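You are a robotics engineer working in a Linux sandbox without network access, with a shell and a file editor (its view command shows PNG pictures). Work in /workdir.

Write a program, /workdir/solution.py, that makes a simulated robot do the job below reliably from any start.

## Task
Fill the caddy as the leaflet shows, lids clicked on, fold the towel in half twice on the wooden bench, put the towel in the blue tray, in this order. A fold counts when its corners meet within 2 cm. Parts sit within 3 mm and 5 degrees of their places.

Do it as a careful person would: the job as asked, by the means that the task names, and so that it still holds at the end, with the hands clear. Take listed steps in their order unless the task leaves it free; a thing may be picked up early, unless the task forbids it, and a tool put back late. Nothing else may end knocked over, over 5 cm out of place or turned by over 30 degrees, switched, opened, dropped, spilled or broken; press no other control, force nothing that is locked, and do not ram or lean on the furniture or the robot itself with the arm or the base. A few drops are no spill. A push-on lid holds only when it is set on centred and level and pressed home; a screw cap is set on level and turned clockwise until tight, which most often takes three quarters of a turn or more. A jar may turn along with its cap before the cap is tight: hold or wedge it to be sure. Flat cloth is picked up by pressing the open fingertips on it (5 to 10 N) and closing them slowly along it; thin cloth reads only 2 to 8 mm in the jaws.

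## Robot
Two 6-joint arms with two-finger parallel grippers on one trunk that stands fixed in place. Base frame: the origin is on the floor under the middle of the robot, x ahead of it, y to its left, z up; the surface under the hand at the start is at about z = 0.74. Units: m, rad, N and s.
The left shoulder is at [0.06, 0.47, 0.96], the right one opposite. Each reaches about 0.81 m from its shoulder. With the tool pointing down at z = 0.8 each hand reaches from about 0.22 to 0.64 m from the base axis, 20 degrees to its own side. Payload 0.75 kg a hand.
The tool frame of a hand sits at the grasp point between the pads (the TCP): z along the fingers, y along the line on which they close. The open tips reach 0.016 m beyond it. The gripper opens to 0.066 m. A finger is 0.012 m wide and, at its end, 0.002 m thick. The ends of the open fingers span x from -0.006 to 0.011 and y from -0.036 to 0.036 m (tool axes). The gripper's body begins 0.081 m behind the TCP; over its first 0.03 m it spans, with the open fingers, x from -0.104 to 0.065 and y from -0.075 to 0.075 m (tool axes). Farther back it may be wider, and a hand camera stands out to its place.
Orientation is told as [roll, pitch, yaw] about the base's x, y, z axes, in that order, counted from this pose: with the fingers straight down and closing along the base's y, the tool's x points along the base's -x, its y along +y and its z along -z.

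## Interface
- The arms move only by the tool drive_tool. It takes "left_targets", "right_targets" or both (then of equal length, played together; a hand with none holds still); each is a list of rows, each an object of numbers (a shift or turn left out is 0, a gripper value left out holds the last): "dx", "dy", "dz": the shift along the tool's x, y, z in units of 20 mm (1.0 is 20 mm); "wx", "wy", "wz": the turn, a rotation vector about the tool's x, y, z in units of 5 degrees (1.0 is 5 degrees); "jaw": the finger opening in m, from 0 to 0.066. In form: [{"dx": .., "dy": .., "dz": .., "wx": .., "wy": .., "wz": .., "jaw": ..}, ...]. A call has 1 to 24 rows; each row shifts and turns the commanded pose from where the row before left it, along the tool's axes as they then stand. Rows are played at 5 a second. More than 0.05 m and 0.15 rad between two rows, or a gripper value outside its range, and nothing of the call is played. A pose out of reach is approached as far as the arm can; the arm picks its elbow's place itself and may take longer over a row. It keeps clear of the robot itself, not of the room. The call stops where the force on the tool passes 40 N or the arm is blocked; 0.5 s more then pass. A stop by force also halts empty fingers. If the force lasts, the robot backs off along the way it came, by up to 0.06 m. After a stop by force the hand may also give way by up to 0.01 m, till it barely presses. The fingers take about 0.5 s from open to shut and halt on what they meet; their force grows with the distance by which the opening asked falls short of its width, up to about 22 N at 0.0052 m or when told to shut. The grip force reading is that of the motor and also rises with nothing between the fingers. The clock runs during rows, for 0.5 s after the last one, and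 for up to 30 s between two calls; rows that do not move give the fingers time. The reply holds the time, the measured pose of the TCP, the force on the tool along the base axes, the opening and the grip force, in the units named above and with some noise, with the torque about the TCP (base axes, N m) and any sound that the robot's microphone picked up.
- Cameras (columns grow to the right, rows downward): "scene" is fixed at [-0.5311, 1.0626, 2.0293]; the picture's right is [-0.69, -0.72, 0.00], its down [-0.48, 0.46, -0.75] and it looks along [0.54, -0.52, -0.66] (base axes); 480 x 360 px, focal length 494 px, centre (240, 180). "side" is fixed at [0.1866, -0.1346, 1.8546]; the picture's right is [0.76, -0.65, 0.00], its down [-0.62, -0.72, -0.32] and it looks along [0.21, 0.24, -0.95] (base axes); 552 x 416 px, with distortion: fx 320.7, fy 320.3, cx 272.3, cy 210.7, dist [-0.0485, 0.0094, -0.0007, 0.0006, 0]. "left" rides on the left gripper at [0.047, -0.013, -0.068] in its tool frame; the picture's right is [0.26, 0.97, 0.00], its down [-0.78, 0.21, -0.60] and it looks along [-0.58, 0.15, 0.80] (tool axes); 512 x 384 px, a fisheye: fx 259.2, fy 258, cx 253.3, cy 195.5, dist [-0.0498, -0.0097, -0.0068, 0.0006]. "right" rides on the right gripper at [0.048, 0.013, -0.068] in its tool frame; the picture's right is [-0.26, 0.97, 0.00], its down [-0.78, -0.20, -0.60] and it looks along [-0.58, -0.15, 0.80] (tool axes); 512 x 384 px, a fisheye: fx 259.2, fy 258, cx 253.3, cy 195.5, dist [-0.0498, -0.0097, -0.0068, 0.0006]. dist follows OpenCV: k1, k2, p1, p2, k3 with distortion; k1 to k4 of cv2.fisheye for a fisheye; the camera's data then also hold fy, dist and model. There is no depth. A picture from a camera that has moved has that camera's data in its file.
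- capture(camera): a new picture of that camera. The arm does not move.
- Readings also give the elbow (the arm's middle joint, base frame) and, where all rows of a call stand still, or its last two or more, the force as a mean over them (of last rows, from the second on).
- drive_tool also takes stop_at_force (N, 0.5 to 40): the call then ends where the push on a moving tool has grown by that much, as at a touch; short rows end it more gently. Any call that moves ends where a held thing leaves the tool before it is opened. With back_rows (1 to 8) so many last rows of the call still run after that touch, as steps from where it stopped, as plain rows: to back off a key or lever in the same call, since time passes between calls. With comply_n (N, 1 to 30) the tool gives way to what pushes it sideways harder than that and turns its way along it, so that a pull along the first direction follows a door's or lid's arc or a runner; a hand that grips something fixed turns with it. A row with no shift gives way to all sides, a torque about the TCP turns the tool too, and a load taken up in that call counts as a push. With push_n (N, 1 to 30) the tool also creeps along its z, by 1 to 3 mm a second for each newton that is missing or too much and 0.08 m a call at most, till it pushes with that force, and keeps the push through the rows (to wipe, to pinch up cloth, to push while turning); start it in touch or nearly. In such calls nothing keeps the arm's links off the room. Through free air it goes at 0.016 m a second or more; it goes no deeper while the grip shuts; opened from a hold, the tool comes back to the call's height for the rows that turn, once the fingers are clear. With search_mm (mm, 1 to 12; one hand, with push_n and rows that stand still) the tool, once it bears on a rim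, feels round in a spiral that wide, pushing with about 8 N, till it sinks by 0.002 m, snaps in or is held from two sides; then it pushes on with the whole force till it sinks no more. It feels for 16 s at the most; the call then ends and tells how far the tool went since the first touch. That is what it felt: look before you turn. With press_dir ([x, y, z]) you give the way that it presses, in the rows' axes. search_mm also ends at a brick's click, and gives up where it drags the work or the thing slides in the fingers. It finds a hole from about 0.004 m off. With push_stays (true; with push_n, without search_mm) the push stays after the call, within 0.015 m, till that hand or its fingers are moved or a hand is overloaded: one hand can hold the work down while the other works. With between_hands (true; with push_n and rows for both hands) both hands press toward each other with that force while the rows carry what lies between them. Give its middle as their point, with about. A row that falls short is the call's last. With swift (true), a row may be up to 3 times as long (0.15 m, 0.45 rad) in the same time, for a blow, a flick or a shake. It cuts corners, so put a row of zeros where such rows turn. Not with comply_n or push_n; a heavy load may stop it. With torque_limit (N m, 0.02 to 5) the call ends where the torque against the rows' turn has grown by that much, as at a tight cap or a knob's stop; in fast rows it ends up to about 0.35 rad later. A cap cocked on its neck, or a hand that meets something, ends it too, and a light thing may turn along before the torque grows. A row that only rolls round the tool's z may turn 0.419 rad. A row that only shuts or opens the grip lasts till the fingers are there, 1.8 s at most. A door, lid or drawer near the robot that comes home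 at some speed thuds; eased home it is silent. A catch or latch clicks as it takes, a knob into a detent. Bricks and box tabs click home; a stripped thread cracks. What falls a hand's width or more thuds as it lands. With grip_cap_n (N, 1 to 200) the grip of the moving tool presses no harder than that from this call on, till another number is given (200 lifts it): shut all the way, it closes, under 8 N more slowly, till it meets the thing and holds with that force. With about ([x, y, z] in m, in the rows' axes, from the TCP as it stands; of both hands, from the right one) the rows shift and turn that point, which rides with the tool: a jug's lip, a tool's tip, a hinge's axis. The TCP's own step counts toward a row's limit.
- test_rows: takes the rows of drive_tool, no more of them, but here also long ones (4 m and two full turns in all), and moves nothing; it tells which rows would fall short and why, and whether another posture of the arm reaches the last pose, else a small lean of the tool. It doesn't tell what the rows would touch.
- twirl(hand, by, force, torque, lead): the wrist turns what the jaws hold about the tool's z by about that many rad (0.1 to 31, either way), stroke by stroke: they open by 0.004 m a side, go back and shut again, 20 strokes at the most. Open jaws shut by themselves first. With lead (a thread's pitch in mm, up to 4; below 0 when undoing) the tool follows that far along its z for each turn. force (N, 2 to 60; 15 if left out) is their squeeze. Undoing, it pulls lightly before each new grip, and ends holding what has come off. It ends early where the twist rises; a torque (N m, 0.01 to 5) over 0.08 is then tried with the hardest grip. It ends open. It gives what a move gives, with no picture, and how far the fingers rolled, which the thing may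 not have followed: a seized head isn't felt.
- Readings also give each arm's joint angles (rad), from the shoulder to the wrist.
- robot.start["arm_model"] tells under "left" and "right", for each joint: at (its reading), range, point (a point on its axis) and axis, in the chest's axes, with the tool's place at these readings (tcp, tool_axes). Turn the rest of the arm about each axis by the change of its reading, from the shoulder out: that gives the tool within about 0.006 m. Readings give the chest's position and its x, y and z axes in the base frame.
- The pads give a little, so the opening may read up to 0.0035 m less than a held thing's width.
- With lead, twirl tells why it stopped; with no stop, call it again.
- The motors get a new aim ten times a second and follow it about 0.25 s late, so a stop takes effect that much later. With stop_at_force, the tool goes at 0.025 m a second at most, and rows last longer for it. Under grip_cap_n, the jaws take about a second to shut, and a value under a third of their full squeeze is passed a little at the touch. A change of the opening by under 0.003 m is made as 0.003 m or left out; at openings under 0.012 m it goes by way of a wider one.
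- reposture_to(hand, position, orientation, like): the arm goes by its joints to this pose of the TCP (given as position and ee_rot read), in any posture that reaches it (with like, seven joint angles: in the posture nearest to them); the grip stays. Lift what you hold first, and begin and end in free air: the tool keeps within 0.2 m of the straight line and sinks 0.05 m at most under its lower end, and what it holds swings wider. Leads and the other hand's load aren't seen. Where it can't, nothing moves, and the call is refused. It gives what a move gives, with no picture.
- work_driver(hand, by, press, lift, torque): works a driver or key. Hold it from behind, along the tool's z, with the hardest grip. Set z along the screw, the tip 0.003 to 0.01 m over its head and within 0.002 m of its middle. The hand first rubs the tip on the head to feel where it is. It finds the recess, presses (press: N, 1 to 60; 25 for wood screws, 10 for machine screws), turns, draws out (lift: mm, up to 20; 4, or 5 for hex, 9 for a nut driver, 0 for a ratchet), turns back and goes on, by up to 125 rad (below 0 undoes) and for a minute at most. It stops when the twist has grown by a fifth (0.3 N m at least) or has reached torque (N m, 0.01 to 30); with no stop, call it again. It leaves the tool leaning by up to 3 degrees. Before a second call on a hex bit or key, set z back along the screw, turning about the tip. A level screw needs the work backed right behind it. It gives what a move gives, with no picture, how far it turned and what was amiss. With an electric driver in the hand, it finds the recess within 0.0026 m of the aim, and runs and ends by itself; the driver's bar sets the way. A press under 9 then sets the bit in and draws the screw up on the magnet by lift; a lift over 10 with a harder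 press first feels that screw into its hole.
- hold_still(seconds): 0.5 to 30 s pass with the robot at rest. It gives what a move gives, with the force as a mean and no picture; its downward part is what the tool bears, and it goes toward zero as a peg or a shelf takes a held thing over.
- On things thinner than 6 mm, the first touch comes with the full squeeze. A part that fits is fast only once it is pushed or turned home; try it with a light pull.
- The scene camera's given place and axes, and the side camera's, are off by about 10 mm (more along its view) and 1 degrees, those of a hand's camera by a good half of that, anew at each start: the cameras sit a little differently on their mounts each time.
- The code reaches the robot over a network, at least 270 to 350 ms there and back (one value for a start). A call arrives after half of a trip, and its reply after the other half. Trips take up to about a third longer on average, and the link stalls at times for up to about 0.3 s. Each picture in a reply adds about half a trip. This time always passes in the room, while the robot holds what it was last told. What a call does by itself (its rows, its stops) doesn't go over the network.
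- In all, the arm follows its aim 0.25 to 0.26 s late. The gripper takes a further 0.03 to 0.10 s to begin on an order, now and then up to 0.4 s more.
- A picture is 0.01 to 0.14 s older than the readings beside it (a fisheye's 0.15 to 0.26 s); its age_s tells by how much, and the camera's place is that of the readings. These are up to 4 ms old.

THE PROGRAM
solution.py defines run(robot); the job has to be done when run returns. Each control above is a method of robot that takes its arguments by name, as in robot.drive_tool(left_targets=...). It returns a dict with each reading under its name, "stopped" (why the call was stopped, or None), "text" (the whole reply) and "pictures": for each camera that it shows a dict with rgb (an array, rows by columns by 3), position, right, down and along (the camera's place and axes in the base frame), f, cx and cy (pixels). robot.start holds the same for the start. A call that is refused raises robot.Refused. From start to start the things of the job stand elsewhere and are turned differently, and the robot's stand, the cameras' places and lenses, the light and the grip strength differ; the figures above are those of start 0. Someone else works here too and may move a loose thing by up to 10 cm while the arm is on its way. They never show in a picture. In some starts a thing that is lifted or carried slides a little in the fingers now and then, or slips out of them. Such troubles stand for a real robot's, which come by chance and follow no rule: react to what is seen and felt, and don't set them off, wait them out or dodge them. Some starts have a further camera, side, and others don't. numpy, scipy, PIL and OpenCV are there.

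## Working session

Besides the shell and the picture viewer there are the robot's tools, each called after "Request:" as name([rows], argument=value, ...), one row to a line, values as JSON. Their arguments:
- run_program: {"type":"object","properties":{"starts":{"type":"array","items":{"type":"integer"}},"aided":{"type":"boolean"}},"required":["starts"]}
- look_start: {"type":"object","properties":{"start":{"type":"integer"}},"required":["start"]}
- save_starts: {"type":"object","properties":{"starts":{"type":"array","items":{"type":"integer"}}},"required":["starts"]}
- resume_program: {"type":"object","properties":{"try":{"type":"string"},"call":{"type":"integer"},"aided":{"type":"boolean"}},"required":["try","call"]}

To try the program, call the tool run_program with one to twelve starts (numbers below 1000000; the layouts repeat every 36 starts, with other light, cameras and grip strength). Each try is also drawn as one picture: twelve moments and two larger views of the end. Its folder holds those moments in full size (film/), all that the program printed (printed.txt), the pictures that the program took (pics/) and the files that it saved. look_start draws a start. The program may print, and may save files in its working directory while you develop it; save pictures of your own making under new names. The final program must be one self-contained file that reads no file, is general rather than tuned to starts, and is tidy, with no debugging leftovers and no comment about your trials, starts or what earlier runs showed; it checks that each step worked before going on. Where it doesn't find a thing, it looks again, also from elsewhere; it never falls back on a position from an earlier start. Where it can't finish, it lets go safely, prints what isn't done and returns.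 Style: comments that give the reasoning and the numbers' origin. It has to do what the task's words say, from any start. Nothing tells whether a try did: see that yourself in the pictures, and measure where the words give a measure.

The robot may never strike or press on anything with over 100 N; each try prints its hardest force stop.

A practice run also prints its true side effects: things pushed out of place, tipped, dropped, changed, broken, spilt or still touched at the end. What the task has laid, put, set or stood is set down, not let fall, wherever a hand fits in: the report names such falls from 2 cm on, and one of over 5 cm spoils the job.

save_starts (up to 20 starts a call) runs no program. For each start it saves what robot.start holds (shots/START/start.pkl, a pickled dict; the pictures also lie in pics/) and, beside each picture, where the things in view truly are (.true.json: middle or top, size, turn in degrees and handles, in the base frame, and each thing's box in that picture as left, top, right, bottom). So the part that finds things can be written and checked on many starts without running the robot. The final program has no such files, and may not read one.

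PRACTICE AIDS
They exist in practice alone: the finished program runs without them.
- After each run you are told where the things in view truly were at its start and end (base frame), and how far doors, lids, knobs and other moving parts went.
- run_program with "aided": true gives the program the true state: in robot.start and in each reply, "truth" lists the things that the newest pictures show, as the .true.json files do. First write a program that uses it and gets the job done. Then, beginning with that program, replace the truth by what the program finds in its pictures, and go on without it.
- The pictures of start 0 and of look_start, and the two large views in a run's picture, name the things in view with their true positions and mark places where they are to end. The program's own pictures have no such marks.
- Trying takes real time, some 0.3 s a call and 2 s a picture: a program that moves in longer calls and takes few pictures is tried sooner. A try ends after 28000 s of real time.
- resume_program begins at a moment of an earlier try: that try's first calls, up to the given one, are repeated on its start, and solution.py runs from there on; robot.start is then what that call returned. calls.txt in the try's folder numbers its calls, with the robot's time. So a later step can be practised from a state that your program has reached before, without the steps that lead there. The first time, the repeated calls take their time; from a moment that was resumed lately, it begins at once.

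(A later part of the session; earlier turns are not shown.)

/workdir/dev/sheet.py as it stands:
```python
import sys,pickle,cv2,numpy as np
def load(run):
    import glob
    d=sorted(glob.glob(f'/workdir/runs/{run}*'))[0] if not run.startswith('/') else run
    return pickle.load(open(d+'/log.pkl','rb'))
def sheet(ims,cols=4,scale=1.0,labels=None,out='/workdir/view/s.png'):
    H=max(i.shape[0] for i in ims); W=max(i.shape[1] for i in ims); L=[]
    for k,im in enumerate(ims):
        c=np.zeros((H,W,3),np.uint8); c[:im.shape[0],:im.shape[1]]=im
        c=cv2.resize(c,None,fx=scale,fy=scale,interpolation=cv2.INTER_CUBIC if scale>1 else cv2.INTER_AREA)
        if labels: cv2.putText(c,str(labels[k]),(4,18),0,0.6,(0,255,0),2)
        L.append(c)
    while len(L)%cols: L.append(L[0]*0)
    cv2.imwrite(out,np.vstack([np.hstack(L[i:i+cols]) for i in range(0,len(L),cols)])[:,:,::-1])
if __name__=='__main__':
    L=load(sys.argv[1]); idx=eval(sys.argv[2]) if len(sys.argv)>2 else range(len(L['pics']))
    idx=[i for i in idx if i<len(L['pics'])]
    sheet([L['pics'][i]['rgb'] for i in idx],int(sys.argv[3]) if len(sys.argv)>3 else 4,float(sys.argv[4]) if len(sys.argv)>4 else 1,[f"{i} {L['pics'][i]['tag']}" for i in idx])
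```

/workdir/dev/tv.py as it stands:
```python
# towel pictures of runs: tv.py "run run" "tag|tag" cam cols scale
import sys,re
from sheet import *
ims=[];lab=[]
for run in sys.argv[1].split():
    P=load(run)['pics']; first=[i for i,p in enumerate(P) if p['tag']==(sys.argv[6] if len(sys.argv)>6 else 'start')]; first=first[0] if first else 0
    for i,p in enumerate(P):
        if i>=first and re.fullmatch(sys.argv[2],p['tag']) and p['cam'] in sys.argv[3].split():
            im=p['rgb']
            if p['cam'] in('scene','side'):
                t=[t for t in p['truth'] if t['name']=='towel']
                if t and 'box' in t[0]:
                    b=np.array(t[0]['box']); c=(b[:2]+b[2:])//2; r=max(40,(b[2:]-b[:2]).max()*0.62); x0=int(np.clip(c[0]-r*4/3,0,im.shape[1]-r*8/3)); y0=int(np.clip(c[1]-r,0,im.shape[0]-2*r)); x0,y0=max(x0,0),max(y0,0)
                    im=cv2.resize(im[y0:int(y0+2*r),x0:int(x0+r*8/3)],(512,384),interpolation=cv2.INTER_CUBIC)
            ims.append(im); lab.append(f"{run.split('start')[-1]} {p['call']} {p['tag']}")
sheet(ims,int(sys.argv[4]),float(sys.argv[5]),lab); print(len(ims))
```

Request:
run_program(starts=[138,139,140,141,142,143], aided=true)

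```text
start 138: the program ran to its end; ended at 138 s after 70 calls; force stops 5, the hardest at 44 N; side effects: none; picture: runs/059_start138/film.png
truly, at the start (base frame, m): topping caddy middle [0.368, 0.389, 0.755], turned -124.0 degrees; syrup bottle middle [0.573, 0.321, 0.799], turned 126.0 degrees; oil bottle middle [0.389, 0.575, 0.799], turned 29.0 degrees; sugar shaker middle [0.624, 0.617, 0.772], turned 21.0 degrees; cocoa shaker middle [0.744, 0.36, 0.772], turned -74.0 degrees; bottle lid middle [0.617, 0.438, 0.757], turned -2.0 degrees; bottle lid middle [0.524, 0.43, 0.757], turned 34.0 degrees; shaker lid middle [0.682, 0.288, 0.747], turned -2.0 degrees; shaker lid middle [0.705, 0.45, 0.747], turned -22.0 degrees; towel middle [0.432, 0.06, 0.741], its own corners [[0.271, -0.176, 0.741], [0.588, -0.174, 0.741], [0.587, 0.287, 0.741], [0.27, 0.285, 0.743]], 100% lying open; wooden bench top [0.56, 0.05, 0.74], turned -90.0 degrees; blue tray top [0.415, -0.315, 0.745], turned -90.0 degrees; blue tray middle [0.415, -0.315, 0.755], turned -90.0 degrees
truly, at the end (base frame, m): topping caddy middle [0.368, 0.389, 0.755], turned -124.0 degrees; syrup bottle middle [0.573, 0.321, 0.799], turned 126.0 degrees; oil bottle middle [0.389, 0.575, 0.799], turned 29.0 degrees; sugar shaker middle [0.624, 0.617, 0.772], turned 21.0 degrees; cocoa shaker middle [0.744, 0.36, 0.772], turned -74.0 degrees; bottle lid middle [0.617, 0.438, 0.757], turned -2.0 degrees; bottle lid middle [0.524, 0.43, 0.757], turned 34.0 degrees; shaker lid middle [0.682, 0.288, 0.747], turned -2.0 degrees; shaker lid middle [0.705, 0.45, 0.747], turned -22.0 degrees; towel middle [0.375, -0.052, 0.745], its own corners [[0.452, 0.057, 0.745],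 [0.457, 0.053, 0.745], [0.461, 0.05, 0.742], [0.46, 0.045, 0.741]], 27% lying open; wooden bench top [0.56, 0.05, 0.74], turned -90.0 degrees; blue tray top [0.419, -0.314, 0.745], turned -90.0 degrees; blue tray middle [0.419, -0.314, 0.755], turned -90.0 degrees; topping set leaflet middle [0.776, -0.01, 0.873], turned -94.0 degrees

start 139: the program ran to its end; ended at 135 s after 68 calls; force stops 0; side effects: none; picture: runs/059_start139/film.png
truly, at the start (base frame, m): topping caddy middle [0.263, 0.376, 0.755], turned -95.0 degrees; syrup bottle middle [0.584, 0.522, 0.799], turned 75.0 degrees; oil bottle middle [0.377, 0.464, 0.799], turned 179.0 degrees; sugar shaker middle [0.473, 0.466, 0.772], turned 30.0 degrees; cocoa shaker middle [0.563, 0.317, 0.772], turned -162.0 degrees; bottle lid middle [0.586, 0.448, 0.757], turned -111.0 degrees; bottle lid middle [0.298, 0.492, 0.757], turned -167.0 degrees; shaker lid middle [0.439, 0.352, 0.747], turned 37.0 degrees; shaker lid middle [0.449, 0.566, 0.747], turned -106.0 degrees; towel middle [0.389, 0.047, 0.741], its own corners [[0.224, -0.187, 0.741], [0.542, -0.189, 0.741], [0.547, 0.272, 0.741], [0.23, 0.275, 0.743]], 100% lying open; wooden bench top [0.51, 0.05, 0.74], turned -90.0 degrees; blue tray top [0.365, -0.315, 0.745], turned -90.0 degrees; blue tray middle [0.365, -0.315, 0.755], turned -90.0 degrees
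truly, at the end (base frame, m): topping caddy middle [0.263, 0.376, 0.755], turned -95.0 degrees; syrup bottle middle [0.584, 0.522, 0.799], turned 75.0 degrees; oil bottle middle [0.377, 0.464, 0.799], turned 179.0 degrees; sugar shaker middle [0.473, 0.466, 0.772], turned 30.0 degrees; cocoa shaker middle [0.563, 0.317, 0.772], turned -162.0 degrees; bottle lid middle [0.586, 0.448, 0.757], turned -111.0 degrees; bottle lid middle [0.298, 0.492, 0.757], turned -167.0 degrees; shaker lid middle [0.439, 0.352, 0.747], turned 37.0 degrees; shaker lid middle [0.449, 0.566, 0.747], turned -106.0 degrees; towel middle [0.366, -0.043, 0.745], its own corners [[0.449, 0.061, 0.745], [0.453, 0.054, 0.745], [0.46, 0.053, 0.742], [0.458, 0.047, 0.741]], 27% lying open; wooden bench top [0.51, 0.05, 0.74], turned -90.0 degrees; blue tray top [0.364, -0.317, 0.745], turned -90.0 degrees; blue tray middle [0.364, -0.317, 0.755], turned -90.0 degrees; topping set leaflet middle [0.723, 0.117, 0.873], turned -90.0 degrees

start 140: the program ran to its end; ended at 141 s after 68 calls; force stops 0; side effects: none; picture: runs/059_start140/film.png
truly, at the start (base frame, m): topping caddy middle [0.311, 0.373, 0.755], turned -95.0 degrees; syrup bottle middle [0.446, 0.565, 0.799], turned -163.0 degrees; oil bottle middle [0.513, 0.332, 0.799], turned 123.0 degrees; sugar shaker middle [0.475, 0.464, 0.772], turned -64.0 degrees; cocoa shaker middle [0.673, 0.308, 0.772], turned -139.0 degrees; bottle lid middle [0.584, 0.611, 0.757], turned 112.0 degrees; bottle lid middle [0.359, 0.524, 0.757], turned -80.0 degrees; shaker lid middle [0.594, 0.398, 0.747], turned -36.0 degrees; shaker lid middle [0.42, 0.377, 0.747], turned 96.0 degrees; towel middle [0.452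, 0.054, 0.741], its own corners [[0.286, -0.179, 0.741], [0.604, -0.183, 0.741], [0.611, 0.279, 0.741], [0.294, 0.282, 0.743]], 100% lying open; wooden bench top [0.56, 0.05, 0.74], turned -90.0 degrees; blue tray top [0.415, -0.315, 0.745], turned -90.0 degrees
truly, at the end (base frame, m): topping caddy middle [0.311, 0.373, 0.755], turned -95.0 degrees; syrup bottle middle [0.446, 0.565, 0.799], turned -163.0 degrees; oil bottle middle [0.513, 0.332, 0.799], turned 123.0 degrees; sugar shaker middle [0.475, 0.464, 0.772], turned -64.0 degrees; cocoa shaker middle [0.673, 0.308, 0.772], turned -139.0 degrees; bottle lid middle [0.584, 0.611, 0.757], turned 112.0 degrees; bottle lid middle [0.359, 0.524, 0.757], turned -80.0 degrees; shaker lid middle [0.594, 0.398, 0.747], turned -36.0 degrees; shaker lid middle [0.42, 0.377, 0.747], turned 96.0 degrees; towel middle [0.38, -0.328, 0.752], its own corners [[0.455, -0.219, 0.751], [0.461, -0.223, 0.751], [0.455, -0.224, 0.748], [0.458, -0.231, 0.746]], 24% lying open; wooden bench top [0.56, 0.05, 0.74], turned -90.0 degrees; blue tray top [0.414, -0.317, 0.745], turned -90.0 degrees; blue tray middle [0.414, -0.317, 0.755], turned -90.0 degrees; topping set leaflet middle [0.784, 0.045, 0.873], turned -93.0 degrees

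start 141: the program ran to its end; ended at 136 s after 68 calls; force stops 0; side effects: none; picture: runs/059_start141/film.png
truly, at the start (base frame, m): topping caddy middle [0.328, 0.375, 0.755], turned -96.0 degrees; syrup bottle middle [0.746, 0.447, 0.799], turned 85.0 degrees; oil bottle middle [0.448, 0.44, 0.799], turned -83.0 degrees; sugar shaker middle [0.362, 0.579, 0.772], turned -167.0 degrees; cocoa shaker middle [0.586, 0.346, 0.772], turned 28.0 degrees; bottle lid middle [0.609, 0.414, 0.757], turned -77.0 degrees; bottle lid middle [0.524, 0.576, 0.757], turned 178.0 degrees; shaker lid middle [0.46, 0.333, 0.747], turned -105.0 degrees; shaker lid middle [0.595, 0.483, 0.747], turned -65.0 degrees; towel middle [0.411, 0.057, 0.741], its own corners [[0.239, -0.172, 0.741], [0.556, -0.184, 0.741], [0.576, 0.277, 0.741], [0.259, 0.289, 0.743]], 100% lying open; wooden bench top [0.56, 0.05, 0.74], turned -90.0 degrees; blue tray top [0.415, -0.315, 0.745], turned -90.0 degrees; blue tray middle [0.415, -0.315, 0.755], turned -90.0 degrees
truly, at the end (base frame, m): topping caddy middle [0.328, 0.375, 0.755], turned -96.0 degrees; syrup bottle middle [0.746, 0.447, 0.799], turned 85.0 degrees; oil bottle middle [0.448, 0.44, 0.799], turned -83.0 degrees; sugar shaker middle [0.362, 0.579, 0.772], turned -167.0 degrees; cocoa shaker middle [0.586, 0.346, 0.772], turned 28.0 degrees; bottle lid middle [0.609, 0.414, 0.757], turned -77.0 degrees; bottle lid middle [0.524, 0.576, 0.757], turned 178.0 degrees; shaker lid middle [0.46, 0.333, 0.747], turned -105.0 degrees; shaker lid middle [0.595, 0.483, 0.747], turned -65.0 degrees; towel middle [0.383, -0.329, 0.751], its own corners [[0.455, -0.221, 0.756], [0.455, -0.219,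 0.754], [0.459, -0.223, 0.747], [0.461, -0.231, 0.746]], 25% lying open; wooden bench top [0.56, 0.05, 0.74], turned -90.0 degrees; blue tray top [0.413, -0.32, 0.745], turned -89.0 degrees; blue tray middle [0.413, -0.32, 0.755], turned -89.0 degrees; topping set leaflet middle [0.769, 0.012, 0.873], turned -95.0 degrees

start 142: the program ran to its end; ended at 142 s after 68 calls; force stops 0; side effects: none; picture: runs/059_start142/film.png
truly, at the start (base frame, m): topping caddy middle [0.395, 0.346, 0.755], turned 76.0 degrees; syrup bottle middle [0.476, 0.505, 0.799], turned -70.0 degrees; oil bottle middle [0.538, 0.354, 0.799], turned -31.0 degrees; sugar shaker middle [0.375, 0.506, 0.772], turned -129.0 degrees; cocoa shaker middle [0.64, 0.266, 0.772], turned -133.0 degrees; bottle lid middle [0.552, 0.496, 0.757], turned -105.0 degrees; bottle lid middle [0.656, 0.453, 0.757], turned 50.0 degrees; shaker lid middle [0.558, 0.268, 0.747], turned -76.0 degrees; shaker lid middle [0.731, 0.332, 0.747], turned -95.0 degrees; towel middle [0.502, 0.004, 0.741], its own corners [[0.336, -0.229, 0.741], [0.654, -0.233, 0.741], [0.661, 0.229, 0.741], [0.344, 0.232, 0.743]], 100% lying open; wooden bench top [0.61, 0.0, 0.74], turned -90.0 degrees; blue tray top [0.465, -0.365, 0.745], turned -90.0 degrees; blue tray middle [0.465, -0.365, 0.755], turned -90.0 degrees
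truly, at the end (base frame, m): topping caddy middle [0.395, 0.346, 0.755], turned 76.0 degrees; syrup bottle middle [0.476, 0.505, 0.799], turned -70.0 degrees; oil bottle middle [0.538, 0.354, 0.799], turned -31.0 degrees; sugar shaker middle [0.375, 0.506, 0.772], turned -129.0 degrees; cocoa shaker middle [0.64, 0.266, 0.772], turned -133.0 degrees; bottle lid middle [0.552, 0.496, 0.757], turned -105.0 degrees; bottle lid middle [0.656, 0.453, 0.757], turned 50.0 degrees; shaker lid middle [0.558, 0.268, 0.747], turned -76.0 degrees; shaker lid middle [0.731, 0.332, 0.747], turned -95.0 degrees; towel middle [0.431, -0.378, 0.751], its own corners [[0.51, -0.271, 0.75], [0.511, -0.272, 0.749], [0.512, -0.278, 0.748], [0.513, -0.284, 0.746]], 25% lying open; wooden bench top [0.61, 0.0, 0.74], turned -90.0 degrees; blue tray top [0.462, -0.371, 0.745], turned -89.0 degrees; blue tray middle [0.462, -0.371, 0.755], turned -89.0 degrees; topping set leaflet middle [0.788, 0.02, 0.873], turned -90.0 degrees

start 143: the program ran to its end; ended at 146 s after 68 calls; force stops 0; side effects: none; picture: runs/059_start143/film.png
truly, at the start (base frame, m): topping caddy middle [0.377, 0.371, 0.755], turned -88.0 degrees; syrup bottle middle [0.434, 0.493, 0.799], turned -73.0 degrees; oil bottle middle [0.496, 0.374, 0.799], turned -16.0 degrees; sugar shaker middle [0.621, 0.594, 0.772], turned -16.0 degrees; cocoa shaker middle [0.533, 0.518, 0.772], turned 65.0 degrees; bottle lid middle [0.592, 0.434, 0.757], turned -121.0 degrees; bottle lid middle [0.29, 0.5, 0.757], turned -63.0 degrees; shaker lid middle [0.685, 0.356, 0.747], turned -3.0 degrees; shaker lid middle [0.597, 0.356, 0.747], turned 164.0 degrees; towel middle [0.452, 0.054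, 0.741], its own corners [[0.286, -0.179, 0.741], [0.604, -0.183, 0.741], [0.611, 0.279, 0.741], [0.294, 0.282, 0.743]], 100% lying open; wooden bench top [0.56, 0.05, 0.74], turned -90.0 degrees; blue tray top [0.415, -0.315, 0.745], turned -90.0 degrees; blue tray middle [0.415, -0.315, 0.755], turned -90.0 degrees
truly, at the end (base frame, m): topping caddy middle [0.377, 0.371, 0.755], turned -88.0 degrees; syrup bottle middle [0.434, 0.493, 0.799], turned -73.0 degrees; oil bottle middle [0.496, 0.374, 0.799], turned -16.0 degrees; sugar shaker middle [0.621, 0.594, 0.772], turned -16.0 degrees; cocoa shaker middle [0.533, 0.518, 0.772], turned 65.0 degrees; bottle lid middle [0.592, 0.434, 0.757], turned -121.0 degrees; bottle lid middle [0.29, 0.5, 0.757], turned -63.0 degrees; shaker lid middle [0.685, 0.356, 0.747], turned -3.0 degrees; shaker lid middle [0.597, 0.356, 0.747], turned 164.0 degrees; towel middle [0.382, -0.326, 0.752], its own corners [[0.456, -0.219, 0.752], [0.46, -0.218, 0.751], [0.457, -0.223, 0.748], [0.457, -0.23, 0.746]], 24% lying open; wooden bench top [0.56, 0.05, 0.74], turned -90.0 degrees; blue tray top [0.415, -0.315, 0.745], turned -90.0 degrees; blue tray middle [0.415, -0.315, 0.755], turned -90.0 degrees; topping set leaflet middle [0.75, 0.077, 0.873], turned -88.0 degrees
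```

```bash
cd /workdir; python dev/pk.py 059 v; cd dev;  python tv.py "$(cd ../runs; ls -d 059*)" "p5|fold 2|in tray" "left right" 6 0.6 "fold 1"
```

```text
138 36 40 10 12 f1 10,5 1,6 st 460,48 0,0 0,0 0,0 len 135 116 133 134 133 |p4 48,-53 |p5 22,-18 |fold 2 -8,12 -3,8 1,5 S=15 top 31 |in tray -8,12 -3,8 1,5 S=15 top 31 ![56] STOPPED stopped in row 6 (right hand): the force on the ![57] STOPPED stopped in row 1 (right hand): the force on the ![58] STOPPED stopped in 
     static [5. 1.] q 0.90 bearing -2.6 side -5.7 rel L [141. 15.] | p4 [ 6. -4.] q 0.90 e [ 51. -55.] d 0,-1 | p5 [ 7. -3.] q 0.82 e [ 25. -21.] d 0,-2
139 36 30 10 17 f1 12,6 1,7 st 459,50 0,0 0,0 0,0 len 136 116 136 137 136 |p4 40,-56 |p5 19,-26 |fold 2 -9,14 -5,8 2,7 S=17 top 35 |in tray -9,14 -5,7 2,6 S=17 top 33 j0.0
     static [-1. 0.] q 0.91 bearing -6.7 side -4.5 rel L [148. 20.] | p4 [-8. 3.] q 0.71 e [ 39. -49.] d 0,1 | p5 [ 1. -2.] q 0.80 e [ 24. -26.] d 1,-3
140 36 40 10 12 f1 12,6 0,6 st 456,52 0,0 -1,1 -1,1 len 140 117 141 141 141 |p4 49,-90 |p5 28,-31 |fold 2 0,3 5,5 -1,6 S=9 top 41 |in tray -3,12 3,8 -3,7 S=13 top 47 j4.3
     static [2. 6.] q 0.91 bearing 0.5 side -5.7 rel L [135. 21.] | p4 [3. 7.] q 0.85 e [ 49. -89.] d 0,-13 | p5 [3. 5.] q 0.87 e [ 28. -32.] d -3,-20
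141 36 30 10 17 f1 12,8 -1,8 st 461,44 0,1 0,1 0,1 len 142 114 139 141 141 |p4 48,-52 |p5 20,-8 |fold 2 -6,11 -5,11 -1,8 S=15 top 30 |in tray -6,10 -6,12 -2,8 S=16 top 49 j3.1
     static [-5. 8.] q 0.92 bearing -2.6 side -3.8 rel L [131. 20.] | p4 [-6. 4.] q 0.70 e [ 49. -53.] d 0,-0 | p5 [-4. 1.] q 0.76 e [ 22. -13.] d 3,3
142 36 40 10 12 f1 12,6 -1,5 st 498,0 0,0 0,0 0,0 len 139 112 138 139 138 |p4 60,-50 |p5 30,-12 |fold 2 -6,15 -3,10 0,6 S=17 top 29 |in tray -3,13 -2,12 -1,6 S=14 top 48 j2.2
     static [8. 6.] q 0.91 bearing 0.0 side -3.8 rel L [135. 18.] | p4 [9. 3.] q 0.76 e [ 61. -52.] d 0,-0 | p5 [9. 4.] q 0.89 e [ 31. -13.] d -5,6
143 36 30 10 17 f1 13,6 1,7 st 464,52 0,1 -1,1 -1,1 len 140 115 145 147 147 |p4 50,-86 |p5 30,-22 |fold 2 -1,12 4,13 1,7 S=14 top 41 |in tray -1,11 3,12 0,7 S=13 top 51 j4.3
     static [-2. 4.] q 0.90 bearing -2.1 side -4.5 rel L [139. 20.] | p4 [-4. 5.] q 0.81 e [ 51. -84.] d 0,-11 | p5 [-3. 0.] q 0.89 e [ 29. -25.] d -4,-12
18
```

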